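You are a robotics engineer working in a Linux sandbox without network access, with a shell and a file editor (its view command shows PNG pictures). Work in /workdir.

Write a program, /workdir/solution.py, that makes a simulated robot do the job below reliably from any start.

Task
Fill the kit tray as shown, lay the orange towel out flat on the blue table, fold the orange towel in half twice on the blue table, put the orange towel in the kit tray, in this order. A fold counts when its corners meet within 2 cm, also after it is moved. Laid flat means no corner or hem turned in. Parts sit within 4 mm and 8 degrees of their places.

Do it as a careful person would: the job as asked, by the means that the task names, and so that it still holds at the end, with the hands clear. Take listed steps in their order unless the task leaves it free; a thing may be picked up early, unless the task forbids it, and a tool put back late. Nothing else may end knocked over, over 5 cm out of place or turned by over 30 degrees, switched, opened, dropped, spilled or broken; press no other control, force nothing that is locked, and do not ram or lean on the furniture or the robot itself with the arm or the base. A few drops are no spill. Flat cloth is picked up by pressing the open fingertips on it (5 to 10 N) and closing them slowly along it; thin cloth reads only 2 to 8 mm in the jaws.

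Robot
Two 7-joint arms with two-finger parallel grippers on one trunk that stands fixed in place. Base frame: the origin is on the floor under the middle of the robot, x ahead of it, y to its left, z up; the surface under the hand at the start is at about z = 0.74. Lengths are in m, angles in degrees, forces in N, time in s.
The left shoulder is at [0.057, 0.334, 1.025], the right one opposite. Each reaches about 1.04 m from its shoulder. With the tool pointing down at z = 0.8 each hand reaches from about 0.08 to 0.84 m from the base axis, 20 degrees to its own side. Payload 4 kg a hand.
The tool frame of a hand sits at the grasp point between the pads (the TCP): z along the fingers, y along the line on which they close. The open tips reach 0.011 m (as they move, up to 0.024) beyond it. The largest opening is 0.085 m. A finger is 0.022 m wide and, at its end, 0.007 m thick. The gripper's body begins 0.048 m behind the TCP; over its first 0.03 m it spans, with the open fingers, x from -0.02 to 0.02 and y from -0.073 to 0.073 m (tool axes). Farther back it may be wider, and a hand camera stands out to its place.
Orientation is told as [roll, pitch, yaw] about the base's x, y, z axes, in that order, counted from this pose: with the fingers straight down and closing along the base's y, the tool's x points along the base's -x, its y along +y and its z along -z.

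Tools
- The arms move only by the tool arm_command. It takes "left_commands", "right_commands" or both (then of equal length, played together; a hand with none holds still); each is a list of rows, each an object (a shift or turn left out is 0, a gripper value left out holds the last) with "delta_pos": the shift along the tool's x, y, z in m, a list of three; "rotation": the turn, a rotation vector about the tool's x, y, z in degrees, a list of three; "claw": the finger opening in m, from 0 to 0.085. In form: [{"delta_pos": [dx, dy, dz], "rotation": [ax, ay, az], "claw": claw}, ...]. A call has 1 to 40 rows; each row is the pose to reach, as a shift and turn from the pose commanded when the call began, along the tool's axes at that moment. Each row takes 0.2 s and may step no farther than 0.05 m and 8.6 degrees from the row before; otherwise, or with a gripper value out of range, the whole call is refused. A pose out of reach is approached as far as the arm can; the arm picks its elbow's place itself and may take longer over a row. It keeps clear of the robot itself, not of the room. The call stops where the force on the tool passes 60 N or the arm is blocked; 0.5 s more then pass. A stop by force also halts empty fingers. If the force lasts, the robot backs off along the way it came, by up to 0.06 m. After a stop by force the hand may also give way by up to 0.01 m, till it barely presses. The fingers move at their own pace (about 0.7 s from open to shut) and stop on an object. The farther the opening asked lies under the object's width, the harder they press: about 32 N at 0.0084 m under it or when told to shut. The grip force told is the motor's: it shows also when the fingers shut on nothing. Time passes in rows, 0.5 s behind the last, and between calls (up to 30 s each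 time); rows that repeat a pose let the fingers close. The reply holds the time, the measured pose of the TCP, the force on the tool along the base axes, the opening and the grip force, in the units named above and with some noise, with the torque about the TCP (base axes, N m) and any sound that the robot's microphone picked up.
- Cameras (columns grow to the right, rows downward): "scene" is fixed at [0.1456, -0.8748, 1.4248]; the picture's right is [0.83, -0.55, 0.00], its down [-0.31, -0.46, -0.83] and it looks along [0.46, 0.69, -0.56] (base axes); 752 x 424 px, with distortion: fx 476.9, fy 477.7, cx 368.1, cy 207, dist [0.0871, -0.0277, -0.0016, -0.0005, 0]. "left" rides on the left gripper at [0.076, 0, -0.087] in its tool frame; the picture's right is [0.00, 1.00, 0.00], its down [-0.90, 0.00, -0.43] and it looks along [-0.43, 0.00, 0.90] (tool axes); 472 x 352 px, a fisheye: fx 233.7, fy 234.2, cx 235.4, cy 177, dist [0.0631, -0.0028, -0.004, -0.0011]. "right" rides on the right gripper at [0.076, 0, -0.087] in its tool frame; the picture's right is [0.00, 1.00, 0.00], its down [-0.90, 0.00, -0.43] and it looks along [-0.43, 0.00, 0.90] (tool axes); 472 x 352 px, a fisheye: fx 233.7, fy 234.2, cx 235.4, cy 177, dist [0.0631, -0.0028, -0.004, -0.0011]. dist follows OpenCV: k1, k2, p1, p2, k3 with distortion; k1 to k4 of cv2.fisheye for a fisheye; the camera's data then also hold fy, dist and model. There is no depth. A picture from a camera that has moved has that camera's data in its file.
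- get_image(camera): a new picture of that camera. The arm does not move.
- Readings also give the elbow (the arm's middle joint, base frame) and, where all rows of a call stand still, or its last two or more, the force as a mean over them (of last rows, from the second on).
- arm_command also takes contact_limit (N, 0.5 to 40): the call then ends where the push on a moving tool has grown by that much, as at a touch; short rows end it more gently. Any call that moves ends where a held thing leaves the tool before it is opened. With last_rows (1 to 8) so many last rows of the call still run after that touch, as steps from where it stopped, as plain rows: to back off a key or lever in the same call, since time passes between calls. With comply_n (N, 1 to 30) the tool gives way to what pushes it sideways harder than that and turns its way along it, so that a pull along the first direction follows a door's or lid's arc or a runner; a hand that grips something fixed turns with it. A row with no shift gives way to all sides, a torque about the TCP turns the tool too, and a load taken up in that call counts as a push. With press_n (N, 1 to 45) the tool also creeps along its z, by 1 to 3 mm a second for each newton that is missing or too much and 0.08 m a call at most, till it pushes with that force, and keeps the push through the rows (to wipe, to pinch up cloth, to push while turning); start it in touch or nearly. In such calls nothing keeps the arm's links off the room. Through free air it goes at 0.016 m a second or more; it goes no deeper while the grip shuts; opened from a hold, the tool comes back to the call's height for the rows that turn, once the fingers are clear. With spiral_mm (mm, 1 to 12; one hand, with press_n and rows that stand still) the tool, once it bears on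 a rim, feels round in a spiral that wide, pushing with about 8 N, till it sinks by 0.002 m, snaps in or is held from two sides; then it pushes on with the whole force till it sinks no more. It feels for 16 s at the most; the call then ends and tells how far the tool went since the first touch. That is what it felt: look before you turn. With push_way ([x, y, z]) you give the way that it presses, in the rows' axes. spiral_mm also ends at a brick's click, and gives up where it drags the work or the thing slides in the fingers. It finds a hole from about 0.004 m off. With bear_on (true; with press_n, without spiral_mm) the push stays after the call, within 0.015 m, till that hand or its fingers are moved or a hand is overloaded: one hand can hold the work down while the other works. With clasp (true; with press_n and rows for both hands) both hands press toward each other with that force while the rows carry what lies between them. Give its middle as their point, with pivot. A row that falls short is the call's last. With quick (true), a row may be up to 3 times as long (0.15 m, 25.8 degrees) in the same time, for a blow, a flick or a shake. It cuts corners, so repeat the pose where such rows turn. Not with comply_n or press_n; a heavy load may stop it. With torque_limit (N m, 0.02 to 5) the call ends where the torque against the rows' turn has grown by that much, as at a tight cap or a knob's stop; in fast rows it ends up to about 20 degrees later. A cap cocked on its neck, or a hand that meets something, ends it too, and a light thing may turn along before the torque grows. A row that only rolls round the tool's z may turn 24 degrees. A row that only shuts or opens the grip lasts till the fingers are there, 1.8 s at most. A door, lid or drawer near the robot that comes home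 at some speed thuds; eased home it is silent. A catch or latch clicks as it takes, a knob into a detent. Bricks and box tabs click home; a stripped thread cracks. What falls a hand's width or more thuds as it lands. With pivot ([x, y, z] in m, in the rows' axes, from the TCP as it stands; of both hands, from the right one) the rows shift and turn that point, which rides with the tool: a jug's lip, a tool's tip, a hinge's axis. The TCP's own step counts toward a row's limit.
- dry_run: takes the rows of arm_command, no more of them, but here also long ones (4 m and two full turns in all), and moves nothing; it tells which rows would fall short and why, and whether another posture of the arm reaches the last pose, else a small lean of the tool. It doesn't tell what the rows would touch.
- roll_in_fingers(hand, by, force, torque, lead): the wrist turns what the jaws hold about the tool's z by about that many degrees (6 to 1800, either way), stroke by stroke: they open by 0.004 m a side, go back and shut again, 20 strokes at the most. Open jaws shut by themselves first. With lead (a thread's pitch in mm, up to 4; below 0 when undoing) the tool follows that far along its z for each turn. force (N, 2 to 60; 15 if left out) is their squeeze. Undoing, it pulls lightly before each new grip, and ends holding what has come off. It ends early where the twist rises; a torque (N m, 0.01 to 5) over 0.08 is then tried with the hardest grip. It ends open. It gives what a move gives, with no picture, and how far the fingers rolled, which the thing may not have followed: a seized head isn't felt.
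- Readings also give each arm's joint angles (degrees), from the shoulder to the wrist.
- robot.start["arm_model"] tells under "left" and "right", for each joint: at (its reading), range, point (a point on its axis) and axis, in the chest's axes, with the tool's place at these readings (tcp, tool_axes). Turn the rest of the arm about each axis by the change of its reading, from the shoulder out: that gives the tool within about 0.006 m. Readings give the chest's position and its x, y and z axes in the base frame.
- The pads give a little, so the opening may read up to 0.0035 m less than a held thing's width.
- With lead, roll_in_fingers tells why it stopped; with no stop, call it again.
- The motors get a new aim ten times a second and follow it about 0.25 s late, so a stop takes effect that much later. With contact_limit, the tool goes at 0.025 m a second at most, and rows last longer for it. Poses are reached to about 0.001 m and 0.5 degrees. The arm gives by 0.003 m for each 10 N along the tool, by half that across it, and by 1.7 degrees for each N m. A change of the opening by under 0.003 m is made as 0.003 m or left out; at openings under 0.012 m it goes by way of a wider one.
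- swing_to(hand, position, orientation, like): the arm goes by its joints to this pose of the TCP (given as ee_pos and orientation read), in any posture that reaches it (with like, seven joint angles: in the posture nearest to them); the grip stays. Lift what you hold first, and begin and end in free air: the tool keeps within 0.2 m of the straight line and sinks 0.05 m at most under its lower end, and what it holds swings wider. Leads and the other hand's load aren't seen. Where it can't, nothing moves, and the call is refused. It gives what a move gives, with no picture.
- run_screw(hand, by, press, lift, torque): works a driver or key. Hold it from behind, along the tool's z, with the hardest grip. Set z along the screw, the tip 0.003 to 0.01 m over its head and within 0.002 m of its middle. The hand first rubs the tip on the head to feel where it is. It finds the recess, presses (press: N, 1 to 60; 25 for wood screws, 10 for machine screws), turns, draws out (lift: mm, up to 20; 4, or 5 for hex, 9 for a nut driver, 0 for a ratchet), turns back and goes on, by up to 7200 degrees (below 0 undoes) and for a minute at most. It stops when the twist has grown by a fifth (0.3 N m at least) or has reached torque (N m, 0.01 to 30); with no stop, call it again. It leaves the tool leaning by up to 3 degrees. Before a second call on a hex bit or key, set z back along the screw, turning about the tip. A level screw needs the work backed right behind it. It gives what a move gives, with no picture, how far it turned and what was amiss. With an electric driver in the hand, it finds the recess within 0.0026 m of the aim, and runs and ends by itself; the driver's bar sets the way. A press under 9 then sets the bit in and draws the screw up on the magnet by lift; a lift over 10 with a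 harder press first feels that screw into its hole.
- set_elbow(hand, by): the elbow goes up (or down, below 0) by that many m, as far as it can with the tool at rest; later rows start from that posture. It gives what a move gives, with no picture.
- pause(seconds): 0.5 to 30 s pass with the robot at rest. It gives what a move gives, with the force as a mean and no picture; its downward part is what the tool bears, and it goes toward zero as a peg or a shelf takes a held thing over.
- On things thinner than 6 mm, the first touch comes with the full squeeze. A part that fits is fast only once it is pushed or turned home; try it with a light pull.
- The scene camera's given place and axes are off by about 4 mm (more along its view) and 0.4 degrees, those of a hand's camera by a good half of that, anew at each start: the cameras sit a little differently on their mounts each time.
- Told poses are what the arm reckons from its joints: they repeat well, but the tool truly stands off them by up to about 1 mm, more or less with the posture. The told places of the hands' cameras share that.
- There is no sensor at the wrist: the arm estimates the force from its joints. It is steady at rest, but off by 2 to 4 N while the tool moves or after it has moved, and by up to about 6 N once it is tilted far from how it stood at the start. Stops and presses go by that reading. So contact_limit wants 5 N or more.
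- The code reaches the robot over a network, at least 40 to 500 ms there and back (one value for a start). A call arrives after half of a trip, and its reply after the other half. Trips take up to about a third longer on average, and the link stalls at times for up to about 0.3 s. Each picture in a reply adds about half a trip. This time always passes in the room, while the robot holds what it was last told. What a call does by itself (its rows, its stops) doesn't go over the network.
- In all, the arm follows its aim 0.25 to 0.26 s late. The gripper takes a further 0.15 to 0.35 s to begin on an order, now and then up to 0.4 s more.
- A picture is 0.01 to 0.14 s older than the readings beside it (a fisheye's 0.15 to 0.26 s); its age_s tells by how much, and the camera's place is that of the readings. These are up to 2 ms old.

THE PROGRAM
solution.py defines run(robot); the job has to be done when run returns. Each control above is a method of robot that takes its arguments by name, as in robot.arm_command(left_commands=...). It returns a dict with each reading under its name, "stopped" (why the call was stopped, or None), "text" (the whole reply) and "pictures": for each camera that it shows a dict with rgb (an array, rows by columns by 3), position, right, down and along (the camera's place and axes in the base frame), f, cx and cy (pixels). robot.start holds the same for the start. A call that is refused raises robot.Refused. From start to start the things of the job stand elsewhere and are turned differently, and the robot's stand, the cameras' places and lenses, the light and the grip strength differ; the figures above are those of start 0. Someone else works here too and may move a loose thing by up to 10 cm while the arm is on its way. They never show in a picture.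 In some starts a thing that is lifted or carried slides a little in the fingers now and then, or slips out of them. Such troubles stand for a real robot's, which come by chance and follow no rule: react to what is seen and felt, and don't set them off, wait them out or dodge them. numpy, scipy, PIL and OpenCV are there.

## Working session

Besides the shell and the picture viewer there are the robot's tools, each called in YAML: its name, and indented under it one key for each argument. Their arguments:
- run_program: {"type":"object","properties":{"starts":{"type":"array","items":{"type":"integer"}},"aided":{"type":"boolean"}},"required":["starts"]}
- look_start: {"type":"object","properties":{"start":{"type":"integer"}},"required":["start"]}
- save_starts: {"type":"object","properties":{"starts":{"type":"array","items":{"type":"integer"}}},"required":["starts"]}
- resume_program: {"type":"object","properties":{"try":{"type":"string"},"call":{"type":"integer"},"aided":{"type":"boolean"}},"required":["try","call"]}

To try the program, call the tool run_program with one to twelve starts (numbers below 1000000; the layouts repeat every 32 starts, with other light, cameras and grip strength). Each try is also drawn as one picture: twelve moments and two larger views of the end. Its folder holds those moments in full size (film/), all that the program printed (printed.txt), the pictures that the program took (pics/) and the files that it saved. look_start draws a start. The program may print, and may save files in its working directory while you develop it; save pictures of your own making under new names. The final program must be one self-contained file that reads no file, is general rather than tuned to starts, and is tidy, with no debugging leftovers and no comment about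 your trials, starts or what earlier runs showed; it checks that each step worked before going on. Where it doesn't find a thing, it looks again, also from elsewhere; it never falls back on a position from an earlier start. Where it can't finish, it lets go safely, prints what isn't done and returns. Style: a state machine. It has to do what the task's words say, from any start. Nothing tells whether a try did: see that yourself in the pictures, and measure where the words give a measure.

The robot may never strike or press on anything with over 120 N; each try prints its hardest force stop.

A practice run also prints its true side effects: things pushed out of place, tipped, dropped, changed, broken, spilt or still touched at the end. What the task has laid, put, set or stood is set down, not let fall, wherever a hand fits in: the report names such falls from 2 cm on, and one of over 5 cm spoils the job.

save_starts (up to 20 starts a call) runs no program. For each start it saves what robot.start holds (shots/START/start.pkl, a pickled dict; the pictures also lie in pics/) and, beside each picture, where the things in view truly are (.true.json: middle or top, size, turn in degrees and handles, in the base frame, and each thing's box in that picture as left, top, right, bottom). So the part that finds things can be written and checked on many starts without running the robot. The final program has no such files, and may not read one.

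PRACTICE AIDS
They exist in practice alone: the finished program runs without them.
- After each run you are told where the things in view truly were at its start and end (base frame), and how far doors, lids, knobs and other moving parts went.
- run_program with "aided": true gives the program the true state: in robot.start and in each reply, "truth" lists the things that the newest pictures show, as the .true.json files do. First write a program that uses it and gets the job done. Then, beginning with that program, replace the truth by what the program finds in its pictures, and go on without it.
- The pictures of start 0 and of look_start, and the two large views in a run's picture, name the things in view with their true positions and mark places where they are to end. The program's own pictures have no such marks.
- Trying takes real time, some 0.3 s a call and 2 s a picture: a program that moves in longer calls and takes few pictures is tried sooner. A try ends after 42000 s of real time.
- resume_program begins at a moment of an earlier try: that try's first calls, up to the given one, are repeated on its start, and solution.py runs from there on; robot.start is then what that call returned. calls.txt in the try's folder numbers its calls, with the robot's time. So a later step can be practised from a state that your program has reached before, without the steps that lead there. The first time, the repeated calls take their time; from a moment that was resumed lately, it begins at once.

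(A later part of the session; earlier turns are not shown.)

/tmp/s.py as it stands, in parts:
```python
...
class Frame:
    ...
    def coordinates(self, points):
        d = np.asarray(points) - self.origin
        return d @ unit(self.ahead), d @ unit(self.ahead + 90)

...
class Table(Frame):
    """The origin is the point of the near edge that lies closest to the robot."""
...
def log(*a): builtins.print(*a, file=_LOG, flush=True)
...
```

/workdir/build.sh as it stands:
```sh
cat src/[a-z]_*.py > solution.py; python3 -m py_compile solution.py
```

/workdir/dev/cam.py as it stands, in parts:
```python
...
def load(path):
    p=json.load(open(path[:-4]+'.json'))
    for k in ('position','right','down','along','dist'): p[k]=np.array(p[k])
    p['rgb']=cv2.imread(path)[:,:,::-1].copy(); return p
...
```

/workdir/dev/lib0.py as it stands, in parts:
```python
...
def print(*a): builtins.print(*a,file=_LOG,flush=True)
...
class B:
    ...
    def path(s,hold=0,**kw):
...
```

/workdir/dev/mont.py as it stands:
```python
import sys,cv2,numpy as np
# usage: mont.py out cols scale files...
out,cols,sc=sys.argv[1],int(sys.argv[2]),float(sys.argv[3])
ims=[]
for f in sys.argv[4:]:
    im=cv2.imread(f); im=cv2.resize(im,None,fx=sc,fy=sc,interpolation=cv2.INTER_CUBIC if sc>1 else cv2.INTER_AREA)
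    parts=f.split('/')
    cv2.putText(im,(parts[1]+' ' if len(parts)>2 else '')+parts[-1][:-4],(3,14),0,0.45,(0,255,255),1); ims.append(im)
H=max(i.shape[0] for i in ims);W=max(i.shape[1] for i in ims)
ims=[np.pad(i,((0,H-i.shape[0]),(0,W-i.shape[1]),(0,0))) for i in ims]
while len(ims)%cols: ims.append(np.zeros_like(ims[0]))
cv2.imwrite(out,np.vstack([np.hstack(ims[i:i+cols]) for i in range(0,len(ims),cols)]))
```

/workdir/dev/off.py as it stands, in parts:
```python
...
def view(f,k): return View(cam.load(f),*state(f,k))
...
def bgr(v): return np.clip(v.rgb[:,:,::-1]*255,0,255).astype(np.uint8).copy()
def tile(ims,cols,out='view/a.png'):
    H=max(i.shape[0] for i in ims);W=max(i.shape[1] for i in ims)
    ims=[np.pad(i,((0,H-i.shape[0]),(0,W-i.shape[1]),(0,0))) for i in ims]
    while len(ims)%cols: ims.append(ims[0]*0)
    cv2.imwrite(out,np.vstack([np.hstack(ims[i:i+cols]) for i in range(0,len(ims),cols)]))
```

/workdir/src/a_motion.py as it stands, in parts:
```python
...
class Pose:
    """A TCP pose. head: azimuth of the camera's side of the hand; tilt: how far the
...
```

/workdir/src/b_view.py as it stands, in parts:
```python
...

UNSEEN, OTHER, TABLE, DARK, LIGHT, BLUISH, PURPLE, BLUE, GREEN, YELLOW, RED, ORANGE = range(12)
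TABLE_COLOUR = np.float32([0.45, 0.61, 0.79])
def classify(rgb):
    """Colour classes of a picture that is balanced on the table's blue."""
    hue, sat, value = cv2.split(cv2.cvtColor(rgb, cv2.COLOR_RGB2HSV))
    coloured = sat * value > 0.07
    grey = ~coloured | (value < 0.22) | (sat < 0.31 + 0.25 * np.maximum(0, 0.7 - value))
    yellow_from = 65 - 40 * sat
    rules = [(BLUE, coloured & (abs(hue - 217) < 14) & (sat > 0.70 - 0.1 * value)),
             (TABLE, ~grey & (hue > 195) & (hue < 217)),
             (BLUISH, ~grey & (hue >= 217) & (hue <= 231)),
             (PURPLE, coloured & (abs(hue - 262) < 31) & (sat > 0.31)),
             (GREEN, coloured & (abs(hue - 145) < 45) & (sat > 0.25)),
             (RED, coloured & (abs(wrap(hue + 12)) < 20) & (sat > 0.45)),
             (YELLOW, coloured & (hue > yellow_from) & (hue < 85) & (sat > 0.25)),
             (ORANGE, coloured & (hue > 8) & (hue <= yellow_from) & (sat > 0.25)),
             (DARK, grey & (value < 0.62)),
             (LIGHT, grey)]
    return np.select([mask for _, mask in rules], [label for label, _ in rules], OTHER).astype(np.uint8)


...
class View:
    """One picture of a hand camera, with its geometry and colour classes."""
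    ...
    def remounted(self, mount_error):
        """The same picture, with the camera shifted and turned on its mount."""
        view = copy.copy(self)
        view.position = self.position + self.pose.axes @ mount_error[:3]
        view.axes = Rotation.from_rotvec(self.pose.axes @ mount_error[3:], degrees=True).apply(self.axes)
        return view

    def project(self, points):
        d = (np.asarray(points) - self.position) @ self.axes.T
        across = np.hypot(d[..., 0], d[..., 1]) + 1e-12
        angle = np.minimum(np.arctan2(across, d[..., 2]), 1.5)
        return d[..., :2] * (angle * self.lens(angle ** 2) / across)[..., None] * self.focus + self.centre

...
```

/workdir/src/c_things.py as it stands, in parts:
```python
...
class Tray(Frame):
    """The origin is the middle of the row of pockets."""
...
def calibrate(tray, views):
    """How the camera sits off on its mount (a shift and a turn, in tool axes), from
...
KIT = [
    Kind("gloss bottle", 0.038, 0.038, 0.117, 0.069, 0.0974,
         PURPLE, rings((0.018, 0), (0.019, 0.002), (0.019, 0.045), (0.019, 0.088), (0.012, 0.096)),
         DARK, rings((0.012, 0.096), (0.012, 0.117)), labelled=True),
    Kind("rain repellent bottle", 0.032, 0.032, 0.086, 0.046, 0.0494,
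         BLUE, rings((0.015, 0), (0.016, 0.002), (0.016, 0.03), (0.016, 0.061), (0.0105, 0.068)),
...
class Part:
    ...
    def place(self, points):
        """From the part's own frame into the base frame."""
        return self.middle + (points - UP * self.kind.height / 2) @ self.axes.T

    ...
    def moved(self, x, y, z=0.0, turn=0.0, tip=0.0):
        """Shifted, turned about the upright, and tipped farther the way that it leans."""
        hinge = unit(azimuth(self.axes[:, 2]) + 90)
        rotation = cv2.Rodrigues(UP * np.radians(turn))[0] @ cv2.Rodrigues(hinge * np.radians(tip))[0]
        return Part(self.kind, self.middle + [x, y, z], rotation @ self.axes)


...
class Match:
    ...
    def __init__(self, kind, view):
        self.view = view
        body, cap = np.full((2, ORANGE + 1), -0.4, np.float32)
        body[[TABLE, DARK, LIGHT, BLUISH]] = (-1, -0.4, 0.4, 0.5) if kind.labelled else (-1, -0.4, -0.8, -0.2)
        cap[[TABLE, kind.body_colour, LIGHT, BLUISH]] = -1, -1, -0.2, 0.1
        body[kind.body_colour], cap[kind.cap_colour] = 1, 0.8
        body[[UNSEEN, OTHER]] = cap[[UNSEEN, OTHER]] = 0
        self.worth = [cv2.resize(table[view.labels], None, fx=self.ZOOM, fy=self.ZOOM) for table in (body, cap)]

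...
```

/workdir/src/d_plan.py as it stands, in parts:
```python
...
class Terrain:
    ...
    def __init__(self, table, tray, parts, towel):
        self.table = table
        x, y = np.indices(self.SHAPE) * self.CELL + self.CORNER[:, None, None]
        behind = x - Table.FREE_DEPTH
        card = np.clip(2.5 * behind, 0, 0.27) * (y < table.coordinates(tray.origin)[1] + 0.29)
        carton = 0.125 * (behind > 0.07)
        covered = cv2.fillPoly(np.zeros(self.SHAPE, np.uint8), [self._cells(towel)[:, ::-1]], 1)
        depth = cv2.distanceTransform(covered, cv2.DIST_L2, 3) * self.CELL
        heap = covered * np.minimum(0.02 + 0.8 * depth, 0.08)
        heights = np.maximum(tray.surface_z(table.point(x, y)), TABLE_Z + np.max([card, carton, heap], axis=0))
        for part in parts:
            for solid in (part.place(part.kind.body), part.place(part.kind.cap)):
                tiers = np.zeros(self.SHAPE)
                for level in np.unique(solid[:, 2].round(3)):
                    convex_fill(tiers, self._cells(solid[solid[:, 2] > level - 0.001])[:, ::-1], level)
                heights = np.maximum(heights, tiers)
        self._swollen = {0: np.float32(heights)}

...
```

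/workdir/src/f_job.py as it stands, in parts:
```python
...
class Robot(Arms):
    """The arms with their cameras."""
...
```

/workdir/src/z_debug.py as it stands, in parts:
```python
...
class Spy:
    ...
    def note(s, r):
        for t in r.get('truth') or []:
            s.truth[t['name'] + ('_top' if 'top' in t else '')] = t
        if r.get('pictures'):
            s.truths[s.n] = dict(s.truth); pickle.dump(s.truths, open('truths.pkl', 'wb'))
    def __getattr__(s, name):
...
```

```bash
cd /workdir && rm -f view/a.png && python3 dev/mont.py view/a.png 2 1.0 shots/28/pics/000_scene.png shots/28/pics/000_left.png shots/0/pics/000_scene.png shots/0/pics/000_left.png; grep -A9 "== 28" /tmp/all.txt | cut -c1-200
```

```text
== 28 cam [ 0.2101 -0.8366  1.6286] [ 0.4156  0.5632 -0.7142] 502.1 (424, 752, 3) L [0.5192, 0.2795, 1.0008] R [0.4406, -0.1315, 1.0394] [0.0001, 0.0001, 1.0249] 233.7 (352, 472, 3) fisheye
    gloss bottle [0.461, 0.426, 0.798] [0.038, 0.038, 0.117] 125.0 0  
    rain repellent bottle [0.447, 0.243, 0.783] [0.032, 0.032, 0.086] -98.0 0  
    scent vial [0.53, 0.344, 0.773] [0.022, 0.022, 0.066] 124.0 0  
    wax pot [0.439, 0.157, 0.764] [0.052, 0.052, 0.048] -13.0 0  
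    applicator block [0.824, 0.368, 0.766] [0.028, 0.042, 0.052] 116.0 0  
    orange towel [0.633, 0.089, 0.76] None None  0.34 0.815
    blue table_top [0.744, -0.11, 0.74] [1.28, 0.728] -90.0   
    kit tray_top [0.545, -0.445, 0.744] [0.242, 0.24] -90.0   
== 29 cam [ 0.122  -0.9578  1.4499] [ 0.455   0.6897 -0.5632] 527.5 (424, 752, 3) L [0.4808, 0.2524, 1.0088] R [0.4328, -0.1561, 1.0644] [-0.0001, 0.0003, 1.0247] 233.7 (352, 472, 3) fisheye
```

View /workdir/view/a.png

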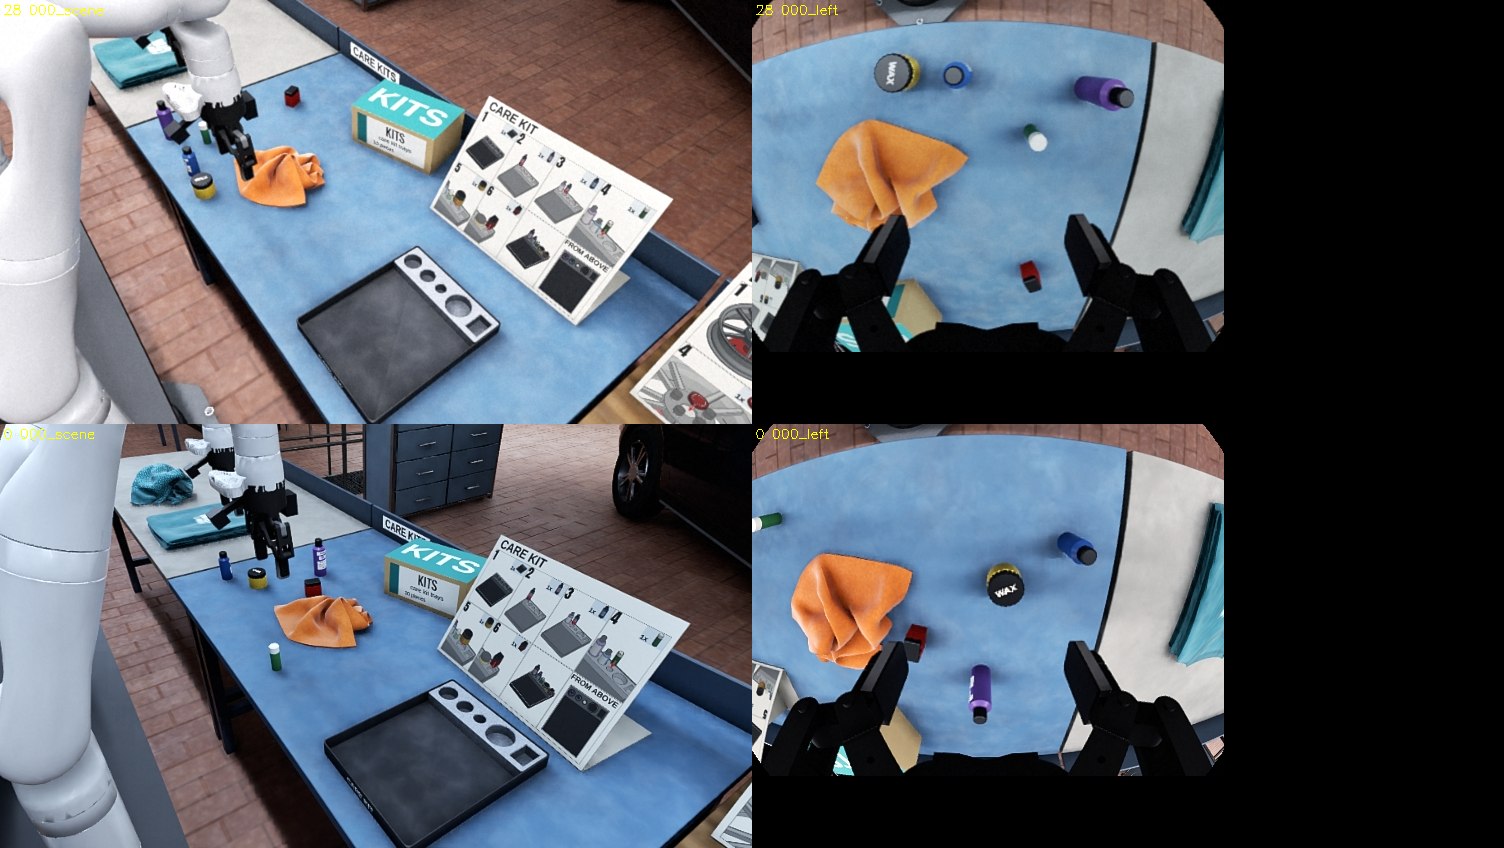

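```bash
cd /workdir && python3 - <<'E'
p='src/d_plan.py';s=open(p).read()
s=s.replace("""        behind = x - Table.FREE_DEPTH
        card = np.clip(2.5 * behind, 0, 0.27) * (y < table.coordinates(tray.origin)[1] + 0.29)
        carton = 0.125 * (behind > 0.07)
""","""        behind, beside = x - Table.FREE_DEPTH, y - table.coordinates(tray.origin)[1]
        card = np.clip(2.5 * behind, 0, 0.27) * (beside < 0.29)
        carton = 0.125 * (behind > 0.06) * (beside < 0.64)
""")
open(p,'w').write(s)
E
sh build.sh; python3 /tmp/t.py
```

```text
0 g L10>-31 b15 c1 R0>0 b15 c0 | r L0>-29 b15 c2 R0>-90 b15 c1 | s R0>-90 b15 c1 | w L0>-46 b15 c1 R0>-60 b15 c0 | a L0>-70 b15 c2 R0>-90 b15 c0 9s
2 g L20>0 b15 c1 | r L60>60 b3 c12 | s FAIL | w L30>-15 b9 c7 | a FAIL 12s
6 g R20>0 b15 c1 | r R10>60 b15 c1 | s L0>-42 b15 c4 R10>-75 b15 c3 | w R10>-60 b15 c0 | a L0>-7 b15 c3 R30>-90 b15 c2 5s
12 g R30>0 b15 c1 | r L0>-36 b15 c4 R30>60 b15 c3 | s R20>45 b3 c4 | w R20>-60 b9 c2 | a L10>-4 b15 c6 R20>0 b15 c5 8s
13 g R40>0 b15 c3 | r L0>-31 b15 c3 R20>60 b9 c2 | s L0>-31 b15 c4 R20>60 b15 c3 | w R20>45 b15 c1 | a L0>-64 b15 c6 R20>0 b15 c5 10s
18 g R0>-15 b15 c0 | r R0>-90 b15 c0 | s L0>-22 b15 c1 R0>-90 b15 c0 | w R30>60 b9 c3 | a R20>-90 b15 c1 5s
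20 g R20>0 b15 c1 | r R10>60 b15 c1 | s L0>-37 b15 c3 R10>60 b9 c2 | w L0>-37 b15 c1 R10>-60 b15 c0 | a L0>-67 b15 c3 R30>-90 b15 c2 5s
26 g R40>0 b15 c3 | r L0>-34 b15 c4 R30>60 b15 c3 | s R20>45 b3 c4 | w R20>-60 b9 c2 | a L0>-4 b15 c6 R20>0 b15 c5 7s
28 g R40>0 b15 c3 | r R10>90 b15 c1 | s R30>90 b15 c3 | w R0>-60 b15 c0 | a L20>-70 b15 c2 R0>-90 b15 c0 2s
```

run_program:
  starts: [0,20]
  aided: true

```text
start 0: the program ran to its end; ended at 774 s after 364 calls; force stops 0; side effects: none; picture: runs/021_start0/film.png
truly, at the start (base frame, m): gloss bottle middle [0.771, 0.319, 0.798], turned 16.0 degrees; rain repellent bottle middle [0.522, 0.451, 0.783], turned 104.0 degrees; scent vial middle [0.456, -0.041, 0.773], turned 102.0 degrees; wax pot middle [0.582, 0.357, 0.764], turned 113.0 degrees; applicator block middle [0.687, 0.208, 0.766], turned -104.0 degrees; orange towel middle [0.661, 0.061, 0.76], its own corners [[0.711, 0.133, 0.743], [0.746, -0.009, 0.748], [0.653, -0.071, 0.743], [0.568, 0.214, 0.743]], 36% lying open; blue table top [0.744, -0.11, 0.74], turned -90.0 degrees; kit tray top [0.545, -0.445, 0.744], turned -90.0 degrees
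truly, at the end (base frame, m): gloss bottle middle [0.703, -0.353, 0.806], turned -41.0 degrees; rain repellent bottle middle [0.702, -0.403, 0.791], turned -81.0 degrees; scent vial middle [0.456, -0.041, 0.773], turned 102.0 degrees; wax pot middle [0.582, 0.357, 0.764], turned 113.0 degrees; applicator block middle [0.687, 0.208, 0.766], turned -104.0 degrees; orange towel middle [0.661, 0.061, 0.76], its own corners [[0.711, 0.133, 0.743], [0.746, -0.009, 0.748], [0.653, -0.071, 0.743], [0.568, 0.214, 0.743]], 36% lying open; blue table top [0.744, -0.11, 0.74], turned -90.0 degrees; kit tray top [0.545, -0.449, 0.744], turned -91.0 degrees; kit tray middle [0.58, -0.449, 0.756], turned -91.0 degrees; leaflet middle [0.888, -0.408, 0.873], turned -94.0 degrees; folded t-shirt middle [0.615, 0.878, 0.769], turned -89.0 degrees; folded t-shirt middle [0.611, 0.868, 0.749], turned -91.0 degrees

start 20: the program ran to its end; ended at 648 s after 345 calls; force stops 0; side effects: none; picture: runs/021_start20/film.png
truly, at the start (base frame, m): gloss bottle middle [0.525, 0.296, 0.798], turned 134.0 degrees; rain repellent bottle middle [0.483, 0.167, 0.783], turned -44.0 degrees; scent vial middle [0.743, 0.309, 0.773], turned 57.0 degrees; wax pot middle [0.52, 0.467, 0.764], turned 48.0 degrees; applicator block middle [0.644, 0.341, 0.766], turned 132.0 degrees; orange towel middle [0.712, 0.057, 0.759], its own corners [[0.752, 0.111, 0.743], [0.792, -0.021, 0.744], [0.706, -0.078, 0.754], [0.628, 0.207, 0.743]], 35% lying open; blue table top [0.794, -0.11, 0.74], turned -90.0 degrees; kit tray top [0.595, -0.445, 0.744], turned -90.0 degrees
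truly, at the end (base frame, m): gloss bottle middle [0.754, -0.347, 0.806], turned 74.0 degrees; rain repellent bottle middle [0.752, -0.394, 0.791], turned -14.0 degrees; scent vial middle [0.743, 0.309, 0.773], turned 57.0 degrees; wax pot middle [0.52, 0.467, 0.764], turned 48.0 degrees; applicator block middle [0.644, 0.341, 0.766], turned 132.0 degrees; orange towel middle [0.712, 0.057, 0.759], its own corners [[0.752, 0.111, 0.743], [0.792, -0.021, 0.744], [0.706, -0.078, 0.754], [0.628, 0.207, 0.743]], 35% lying open; blue table top [0.794, -0.11, 0.74], turned -90.0 degrees; kit tray top [0.596, -0.444, 0.744], turned -90.0 degrees; kit carton middle [1.03, 0.01, 0.8], turned -73.0 degrees; wheel nut middle [0.54, -1.05, 0.755], turned -90.0 degrees
```

```bash
cd /workdir; grep -v '^   #' runs/021_start0/log.txt | grep -v "survey \[" | grep -v STATE | head -70; grep -v '^   #' runs/021_start20/log.txt | grep -E "SETBACK|scent" | head -20
```

```text
TRAY share 1.00 [ 0.3 -0.2] -0.0
TRAY share 1.00 [ 0.1 -0.1] -0.0
PART gloss close [1.2 0.2 0.5] lean 0/0 
PLAN left <0.771 0.319 0.817 h0 t10 r0> <0.467 0.052 0.817 h-34 t10 r0> 1.1640627706946818 False
PART gloss again q0.63 [-2.3 -0.1  0.5] lean 0/0 
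PART gloss again q0.73 [-2.6 -0.8  0.5] lean 0/0 
CARRY 27 [0.013 0.013 0.013 0.013 0.013 0.013 0.013 0.013 0.013]
SETBACK a move ended early (stopped in row 11 (left hand): the held thing left the tool; the commanded pose is now the measured one)
TRAY share 1.00 [ 0.3 -0.1] -0.0
PART gloss close [-1.   0.3  0.5] lean 0/0 
PLAN right <0.669 0.275 0.815 h45 t40 r0> <0.697 -0.348 0.823 h-0 t40 r0> 2.612364531943359 True
PART gloss again q0.53 [ 0.2 -0.4  0.5] lean 0/0 
PART gloss again q0.49 [ 1.5 -0.6  0.5] lean 0/0 
CARRY 47 [0.013 0.013 0.013 0.013 0.013 0.013 0.013 0.013 0.013 0.013 0.013 0.013 0.013 0.013 0.045 0.045]
TRAY share 0.63 [-0.2 -1.5] -0.4
PART gloss held [13.9 -0.5 13.3] lean 0/0 
DEPTH 35.4
TRAY share 0.59 [-0.1 -1.5] -0.6
PART gloss held [14.1 -0.5 12.8] lean 0/1 
DEPTH 35.0
TRAY share 0.57 [-0.2 -1.3] -0.4
PART gloss held [14.1 -0.5 12.7] lean 0/1 
DEPTH 35.0
SETBACK the gloss bottle does not go into its pocket
TRAY share 1.00 [ 0.3 -0.3] -0.3
PART gloss close [ 1.7 -0.1 -0.5] lean 0/0 
PLAN right <0.682 -0.249 0.817 h15 t0 r0> <0.703 -0.350 0.825 h-0 t0 r0> 0.004455259743865712 True
PART gloss again q0.69 [-0.1 -0.4 -0.5] lean 0/0 
PART gloss again q0.78 [ 1.3 -0.5 -0.5] lean 0/0 
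CARRY 8 [0.013 0.045 0.045]
TRAY share 0.90 [ 0.3 -0.6] -0.5
PART gloss held [ 0.3 -0.1  0. ] lean 1/1 
DEPTH 0.6
TRAY share 0.92 [-0.2 -0.6] -0.3
PART gloss SEAT q0.51 raised 0.56 [-0.8 -0.2  0.5] lean 0/0 
TRAY share 0.90 [-0.3 -0.4] -0.2
PART rain  close [-0.   0.6  0. ] lean 0/0 
PLAN left <0.522 0.452 0.795 h15 t0 r0> <0.468 0.052 0.795 h-34 t0 r0> 1.590920259165316 False
PART rain  again q0.57 [-0.4  0.   0. ] lean 0/0 
PART rain  again q0.61 [-3.4 -1.   0. ] lean 0/0 
CARRY 25 [0.013 0.013 0.013 0.013 0.013 0.013 0.013 0.013 0.013]
PART rain  close [1.  0.5 0. ] lean 0/0 
PLAN right <0.471 0.052 0.795 h45 t0 r0> <0.702 -0.398 0.803 h-90 t0 r0> 0.5906209805596742 True
PART rain  again q0.65 [0.3 0.2 0. ] lean 0/0 
PART rain  again q0.76 [-1.9 -1.5  0. ] lean 0/0 
CARRY 32 [0.013 0.013 0.013 0.013 0.013 0.013 0.013 0.045 0.045 0.062 0.043]
TRAY share 0.48 [ 0.2 -2.6] -0.2
PART rain  held [0.4 2.4 0.9] lean 1/1 
DEPTH 0.7
TRAY share 0.82 [-0.6  0.8] 0.4
PART rain  SEAT q0.38 raised 0.36 [-0.1  1.4  0. ] lean 0/0 
SETBACK the rain repellent bottle is not in its pocket
TRAY share 0.81 [-0.2  0.8] 0.5
PART rain  close [ 1.  0. 22.] lean 0/0 
PLAN right <0.703 -0.403 0.825 h-75 t0 r0> <0.702 -0.402 0.803 h-90 t0 r0> 0.9825980004358734 True
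PART rain  again q0.63 [ 2. -4. 22.] lean 0/0 
PART rain  again q0.56 [  2.9 -12.   22. ] lean 0/0 
SETBACK the rain repellent bottle has moved
TRAY share 0.84 [0.1 0.8] 0.3
PART rain  close [ -5.5 -37.6  -5. ] lean 90/0 
PLAN right <0.695 -0.452 0.798 h-99 t-35 r0> <0.683 -0.249 0.794 h8 t55 r0> 4.717143193928299 False
PART rain  again q0.41 [-15.5 -67.6  -5. ] lean 90/0 
SETBACK the rain repellent bottle has moved
TRAY share 0.82 [-0.6  0.9] 0.5
PART rain  close [ -6.  -38.6  -5. ] lean 90/0 
PLAN right <0.694 -0.453 0.798 h-98 t-35 r0> <0.683 -0.249 0.794 h8 t55 r0> 4.701266679940032 False
PART rain  again q0.41 [-15.5 -69.4  -5. ] lean 90/0 
SETBACK the rain repellent bottle has moved
TRAY share 0.81 [-0.3  0.8] 0.5
PART rain  close [-14.7 -24.8  15. ] lean 70/0 
PART scent survey [2.1 2.1 0. ] lean 0/0 
PART scent survey [3.  1.8 0. ] lean 0/0 
PART scent survey [2.5 1.9 0. ] lean 0/0 
PART scent close [0.3 2.  0. ] lean 0/0 
PART scent again q0.73 [0.  1.4 0. ] lean 0/0 
PART scent again q0.20 [-0.9  1.2  0. ] lean 0/0 
SETBACK the scent vial has moved
PART scent survey [1.7 2.1 0. ] lean 0/0 
PART scent close [0.6 1.6 0. ] lean 0/0 
PART scent again q0.72 [0.4 1.3 0. ] lean 0/0 
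PART scent again q0.21 [-1.3  0.7  0. ] lean 0/0 
SETBACK the scent vial has moved
PART scent survey [2.9 1.7 0. ] lean 0/0 
PART scent close [0.7 1.5 0. ] lean 0/0 
PART scent again q0.75 [0.3 1.3 0. ] lean 0/0 
PART scent again q0.21 [-0.8  1.4  0. ] lean 0/0 
SETBACK the scent vial has moved
PART scent survey [2.7 1.7 0. ] lean 0/0 
PART scent close [0.5 1.6 0. ] lean 0/0 
PART scent again q0.75 [0.2 1.3 0. ] lean 0/0 
```

```bash
cd /workdir && grep -n -B14 -A12 "CARRY 47" runs/021_start0/log.txt | cut -c1-220; grep -B1 -E "SEAT|rain  (held|again|close)" runs/021_start0/log.txt | grep -E "pic" | head -12 | tr -d '\n'; grep -B2 -E "SEAT" runs/021_start0/log.txt | grep pic; grep -B1 "scent again q0.20" runs/021_start20/log.txt | head -2; ls runs/021_start0/pics | head -8
```

```text
88-   #56 pic left
89-PART gloss close [-1.   0.3  0.5] lean 0/0 
90-PLAN right <0.669 0.275 0.815 h45 t40 r0> <0.697 -0.348 0.823 h-0 t40 r0> 2.612364531943359 True
91-STATE pick_part
92-   #57 117.2 l [0.3655, 0.7759, 1.039] [0.2, 15.0, -124.8] F [-1.1, -0.7, 0.1] w 0.0852 0.0 q [-32, 24, 35, 84, -18, 63, 15]  
93-   #58 124.0 r [0.6738, 0.2741, 0.8991] [0.2, 40.1, -135.3] F [-1.1, -2.0, 0.4] w 0.06 0.0 q [34, 64, -33, 48, 45, 36, -22]  
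94-   #59 124.9 r [0.6737, 0.274, 0.8996] [0.1, 40.2, -135.3] F [-1.5, -1.9, 0.1] w 0.0604 0.1 q [34, 64, -33, 48, 45, 36, -22]  
95-   #60 pic right
96-PART gloss again q0.53 [ 0.2 -0.4  0.5] lean 0/0 
97-   #61 129.3 r [0.6704, 0.2743, 0.8146] [0.1, 40.1, -134.8] F [-1.0, -1.5, -0.7] w 0.06 0.0 q [34, 69, -29, 52, 50, 27, -28] {'contact_limit': 12} 
98-   #62 pic right
99-PART gloss again q0.49 [ 1.5 -0.6  0.5] lean 0/0 
100-   #63 131.5 r [0.6707, 0.2741, 0.8152] [0.2, 40.2, -134.8] F [-1.1, -1.3, -0.9] w 0.0364 30.1 q [34, 69, -29, 52, 50, 27, -28]  
101-STATE carry_part
102:CARRY 47 [0.013 0.013 0.013 0.013 0.013 0.013 0.013 0.013 0.013 0.013 0.013 0.013 0.013 0.013 0.045 0.045]
103-   #64 140.9 r [0.6572, -0.2402, 0.828] [0.1, 39.6, -169.8] F [-2.8, 0.2, -0.4] w 0.036 26.1 q [28, 42, 30, 115, 51, -23, -58]  
104-   #65 143.5 r [0.697, -0.3478, 0.8594] [-0.3, 40.2, 180.0] F [-1.5, -0.2, -1.0] w 0.036 25.6 q [13, 40, 23, 108, 65, -16, -70]  
105-STATE insert_part
106-   #66 144.4 r [0.6967, -0.3477, 0.8591] [-0.3, 40.2, 180.0] F [-0.9, -0.4, -0.7] w 0.036 25.4 q [13, 40, 24, 108, 65, -16, -70]  
107-   #67 pic right
108-TRAY share 0.63 [-0.2 -1.5] -0.4
109-   #68 145.8 r [0.6971, -0.3514, 0.8584] [0.2, 40.0, 179.4] F [-2.0, -0.6, -1.6] w 0.036 26.4 q [13, 40, 23, 108, 65, -15, -70]  
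110-   #69 pic right
111-PART gloss held [13.9 -0.5 13.3] lean 0/0 
112-   #70 147.7 r [0.6963, -0.3509, 0.858] [0.2, 39.9, 179.4] F [-1.5, -1.6, -0.1] w 0.036 25.5 q [13, 40, 23, 108, 65, -15, -70] {'contact_limit': 7} ["stopped in row 4 (right hand): the force on the tool changed by as
113-   #71 165.0 r [0.6936, -0.356, 0.8581] [0.0, 40.6, 179.7] F [2.1, -0.6, 5.1] w 0.036 25.5 q [12, 40, 23, 109, 61, -16, -65] {'press_n': 10, 'spiral_mm': 5} ['the right tool went since the first touch: [-0.003, -0.00
114-DEPTH 35.4
   #138 pic left   #142 pic left   #144 pic left   #157 pic left   #161 pic right   #163 pic right   #169 pic right   #192 pic right   #195 pic right   #197 pic right   #214 pic right   #217 pic right   #123 pic right
   #175 pic right
   #101 pic left
PART scent again q0.20 [-0.9  1.2  0. ] lean 0/0 
000_left.json
000_left.png
000_right.json
000_right.png
000_scene.json
000_scene.png
008_left.json
008_left.png
```

```bash
cd /workdir && rm -f view/a.png; ls runs/021_start0/pics | grep png | tr '\n' ' ' | cut -c1-600; P=runs/021_start0/pics; python3 dev/mont.py view/a.png 3 1.3 $P/062_right.png $P/067_right.png $P/123_right.png $P/175_right.png $P/163_right.png runs/021_start20/pics/101_left.png
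```

```text
000_left.png 000_right.png 000_scene.png 008_left.png 009_right.png 014_right.png 018_right.png 022_right.png 026_left.png 027_right.png 030_left.png 036_left.png 039_left.png 044_left.png 047_left.png 058_left.png 059_right.png 063_left.png 068_left.png 072_left.png 078_right.png 080_right.png 087_right.png 089_right.png 095_right.png 097_right.png 103_right.png 105_right.png 119_left.png 120_right.png 123_left.png 128_right.png 131_right.png 135_right.png 137_right.png 141_right.png 143_right.png 150_right.png 153_left.png 154_right.png 158_left.png 164_left.png 167_left.png 171_left.png 174[ WARN:0@0.020] global loadsave.cpp:275 findDecoder imread_('runs/021_start0/pics/062_right.png'): can't open/read file: check file path/integrity
Traceback (most recent call last):
  File "/workdir/dev/mont.py", line 6, in <module>
    im=cv2.imread(f); im=cv2.resize(im,None,fx=sc,fy=sc,interpolation=cv2.INTER_CUBIC if sc>1 else cv2.INTER_AREA)
                         ~~~~~~~~~~^^^^^^^^^^^^^^^^^^^^^^^^^^^^^^^^^^^^^^^^^^^^^^^^^^^^^^^^^^^^^^^^^^^^^^^^^^^^^^^
cv2.error: OpenCV(4.12.0) /io/opencv/modules/imgproc/src/resize.cpp:4208: error: (-215:Assertion failed) !ssize.empty() in function 'resize'
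```

View /workdir/view/a.png

```text
The path /workdir/view/a.png does not exist. Please provide a valid path.
```

```bash
cd /workdir && cat > dev/pic.py <<'E'
import sys,glob,re,os
def pic(run,n):
    d=glob.glob(f'runs/{run}')[0]
    ns=[int(m) for m in re.findall(r'#(\d+) pic',open(d+'/log.txt').read())]
    fs=sorted(glob.glob(d+'/pics/*.png'),key=lambda f:int(os.path.basename(f).split('_')[0]))[-len(ns):]
    return fs[ns.index(int(n))]
if __name__=='__main__':
    for n in sys.argv[2:]: print(pic(sys.argv[1],n))
E
cat dev/off.py; rm -f view/a.png; python3 dev/mont.py view/a.png 3 1.3 $(python3 dev/pic.py 021_start0 62 67 123 175 163) $(python3 dev/pic.py 021_start20 101)
```

```text
import sys,glob,json,re,pickle,os
sys.path.insert(0,'dev')
for _f in sorted(glob.glob('src/[a-y]_*.py')): exec(compile(open(_f).read(),_f,'exec'))
import cam; from data import frames
np.set_printoptions(precision=4,suppress=True,linewidth=200)
def state(f,k):
    h=f[:-4].split('_')[-1]; last=None
    for l in open(os.path.dirname(f)+'/../log.txt'):
        m=re.match(r'\s+#(\d+) [\d.]+ (\w) (\[.*?\]) (\[.*?\]) F .*? w ([-\d.]+)',l)
        if m and int(m[1])<k and m[2]==h[0]: last=m
    y,r,t=Rotation.from_euler('xyz',eval(last[4]),degrees=True).as_euler('ZXY',degrees=True)
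    return Pose(np.array(eval(last[3])),wrap(y-180),t,-r),float(last[5])
def view(f,k): return View(cam.load(f),*state(f,k))
PAL=np.uint8([[0,0,0],[255,0,255],[230,190,150],[70,70,70],[255,255,255],[200,0,130],[255,0,0],[0,170,0],[0,255,255],[0,0,255],[0,140,255]])
def bgr(v): return np.clip(v.rgb[:,:,::-1]*255,0,255).astype(np.uint8).copy()
def tile(ims,cols,out='view/a.png'):
    H=max(i.shape[0] for i in ims);W=max(i.shape[1] for i in ims)
    ims=[np.pad(i,((0,H-i.shape[0]),(0,W-i.shape[1]),(0,0))) for i in ims]
    while len(ims)%cols: ims.append(ims[0]*0)
    cv2.imwrite(out,np.vstack([np.hstack(ims[i:i+cols]) for i in range(0,len(ims),cols)]))
```

View /workdir/view/a.png

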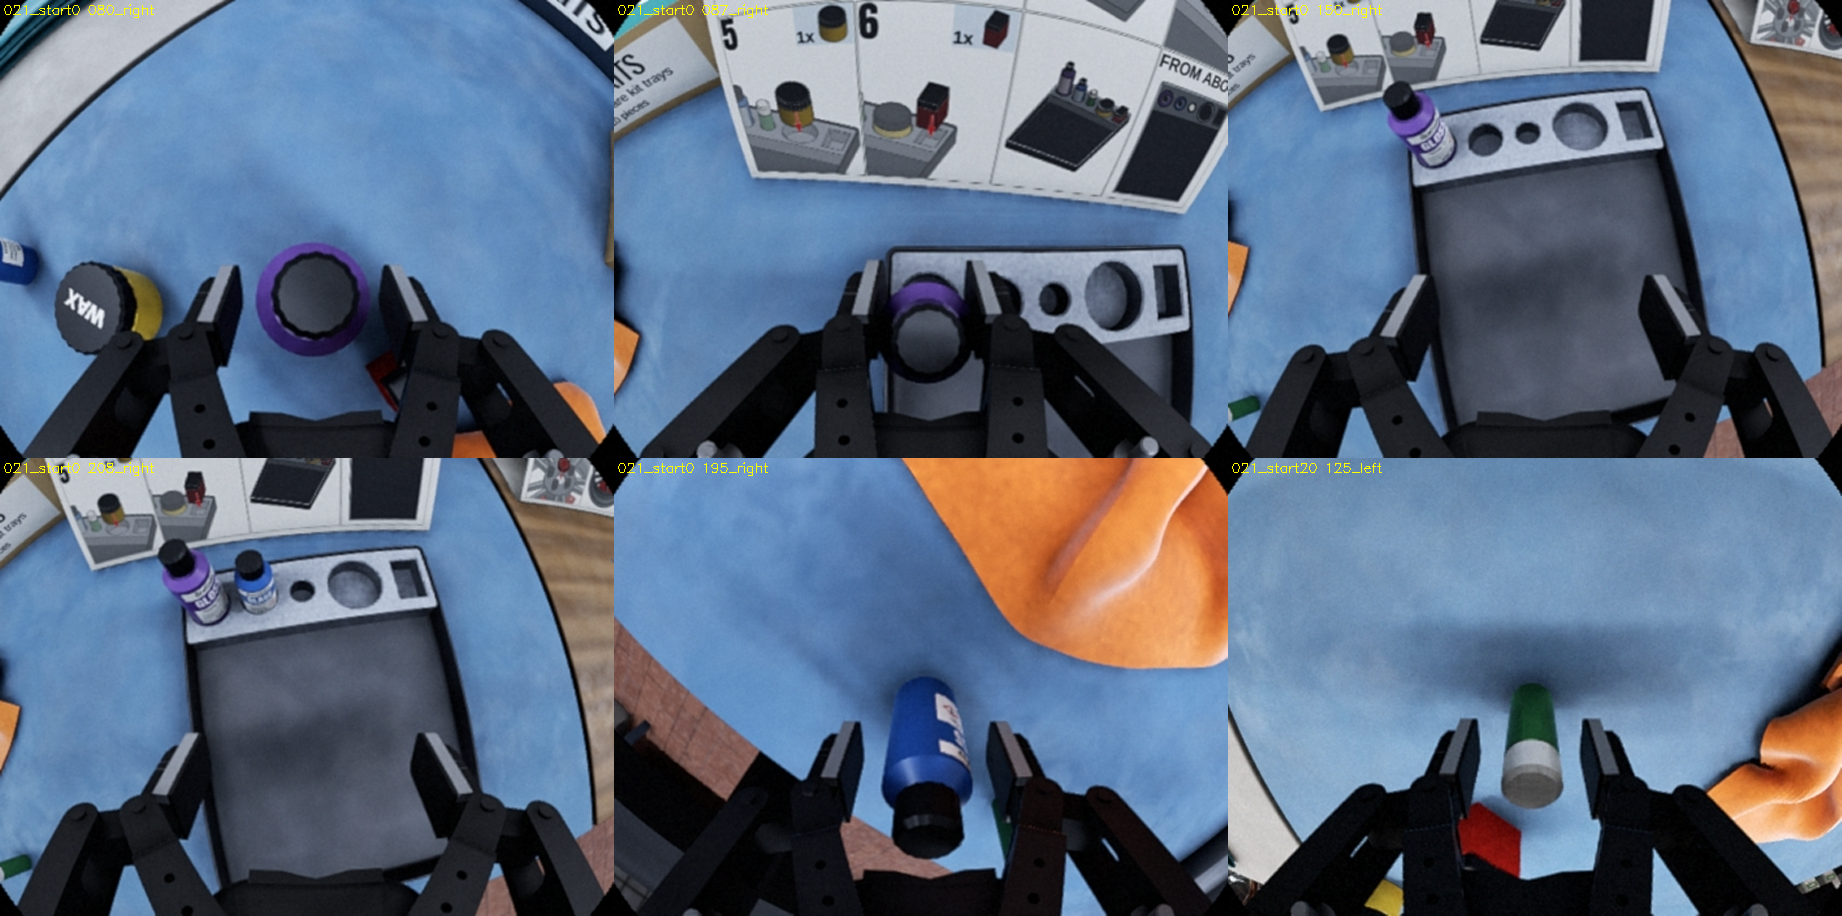

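```bash
cd /workdir && cat >> src/z_debug.py <<'E'
_SHOTS = {}
_view = Robot.view
def _spy_view(s, hand, *a, **k):
    v = _view(s, hand, *a, **k); p = v.pose
    _SHOTS[s.robot.n] = dict(hand=hand, pose=(p.p, p.head, p.tilt, p.roll), width=v.width, mount=s.mount_error.get(hand, np.zeros(6)), truth=dict(s.robot.truth))
    pickle.dump(_SHOTS, open('views.pkl', 'wb'))
    return v
Robot.view = _spy_view
E
sed -i "s/s.truths\[s.n\] = dict(s.truth); pickle.dump(s.truths, open('truths.pkl', 'wb'))/pass/" src/z_debug.py
cat >> dev/off.py <<'E'
from pic import pic
PAL=np.uint8([[0,0,0],[255,0,255],[230,190,150],[50,50,50],[130,130,130],[255,255,255],[255,160,160],[200,0,130],[255,0,0],[0,170,0],[0,255,255],[0,0,255],[0,140,255]])
@lru_cache
def _shots(run): return pickle.load(open(glob.glob(f'runs/{run}')[0]+'/views.pkl','rb'))
def shot(run,n):
    s=_shots(run)[n]
    return View(cam.load(pic(run,n)),Pose(*s['pose']),s['width']).remounted(s['mount']),s['truth']
def tagged(pattern,tag):
    for d in sorted(glob.glob(f'runs/{pattern}')):
        n=None
        for l in open(d+'/log.txt'):
            if (m:=re.match(r'\s+#(\d+) pic',l)): n=int(m[1])
            elif re.search(tag,l): yield os.path.basename(d),n,l.strip()
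def true_part(k,T):
    t=T[k.name]; return Part(k,np.array(t['centre']),np.eye(3)).moved(0,0,0,t['yaw'])
def draw_part(im,v,part,z=1,col=(0,255,0)):
    for s in (part.kind.body,part.kind.cap):
        cv2.polylines(im,[cv2.convexHull(np.int32(((v.project(part.place(s))+.5)*z-.5)*16))],True,col,1,cv2.LINE_AA,4)
E
python3 - <<'E'
p='src/b_view.py';s=open(p).read()
s=s.replace("DARK, LIGHT, BLUISH, PURPLE, BLUE, GREEN, YELLOW, RED, ORANGE = range(12)","DARK, GREY, LIGHT, BLUISH, PURPLE, BLUE, GREEN, YELLOW, RED, ORANGE = range(13)")
s=s.replace("""             (DARK, grey & (value < 0.62)),
""","""             (DARK, grey & (value < 0.3)),
             (GREY, grey & (value < 0.62)),
""")
open(p,'w').write(s)
p='src/c_things.py';s=open(p).read()
s=s.replace("""        body[[TABLE, DARK, LIGHT, BLUISH]] = (-1, -0.4, 0.4, 0.5) if kind.labelled else (-1, -0.4, -0.8, -0.2)
        cap[[TABLE, kind.body_colour, LIGHT, BLUISH]] = -1, -1, -0.2, 0.1
        body[kind.body_colour], cap[kind.cap_colour] = 1, 0.8
""","""        body[[GREY, LIGHT, BLUISH]] = (0, 0.4, 0.5) if kind.labelled else (-0.5, -0.8, -0.2)
        cap[[DARK, GREY, LIGHT, BLUISH]] = (0.8, 0.5, -0.2, 0.1) if kind.cap_colour == DARK else (-0.4, 0.3, 0.8, 0.1)
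        body[[TABLE, kind.body_colour]], cap[[TABLE, kind.body_colour]] = (-1, 1), -1
""")
open(p,'w').write(s)
E
cat > /tmp/t2.py <<'E'
exec(open('dev/off.py').read())
ims=[]
for run,ns in (('021_start0',((62,0),(69,0),(163,1),(169,1))),('021_start20',((101,2),))):
    TT=pickle.load(open(f'runs/{run}/truths.pkl','rb'))
    first=[int(m) for m in re.findall(r'#(\d+) pic right',open(f'runs/{run}/log.txt').read())][1:4]
    t=TT[first[0]]['kit tray_top']; tr=Tray(np.array(t['top'])+[.157,0,0],0)
    mount=calibrate(tr,[view(pic(run,n),n) for n in first])
    for n,k in ns:
        v=view(pic(run,n),n)
        if 'right' in pic(run,n): v=v.remounted(mount)
        p=true_part(KIT[k],TT[n])
        col=[]
        for im in (bgr(v),PAL[v.labels]):
            im=cv2.resize(im,None,fx=2,fy=2); draw_part(im,v,p,2); col.append(im[300:660,330:620])
        ims.append(np.vstack(col))
tile(ims,5)
E
rm -f view/a.png; python3 /tmp/t2.py
```

```text
(no output)
```

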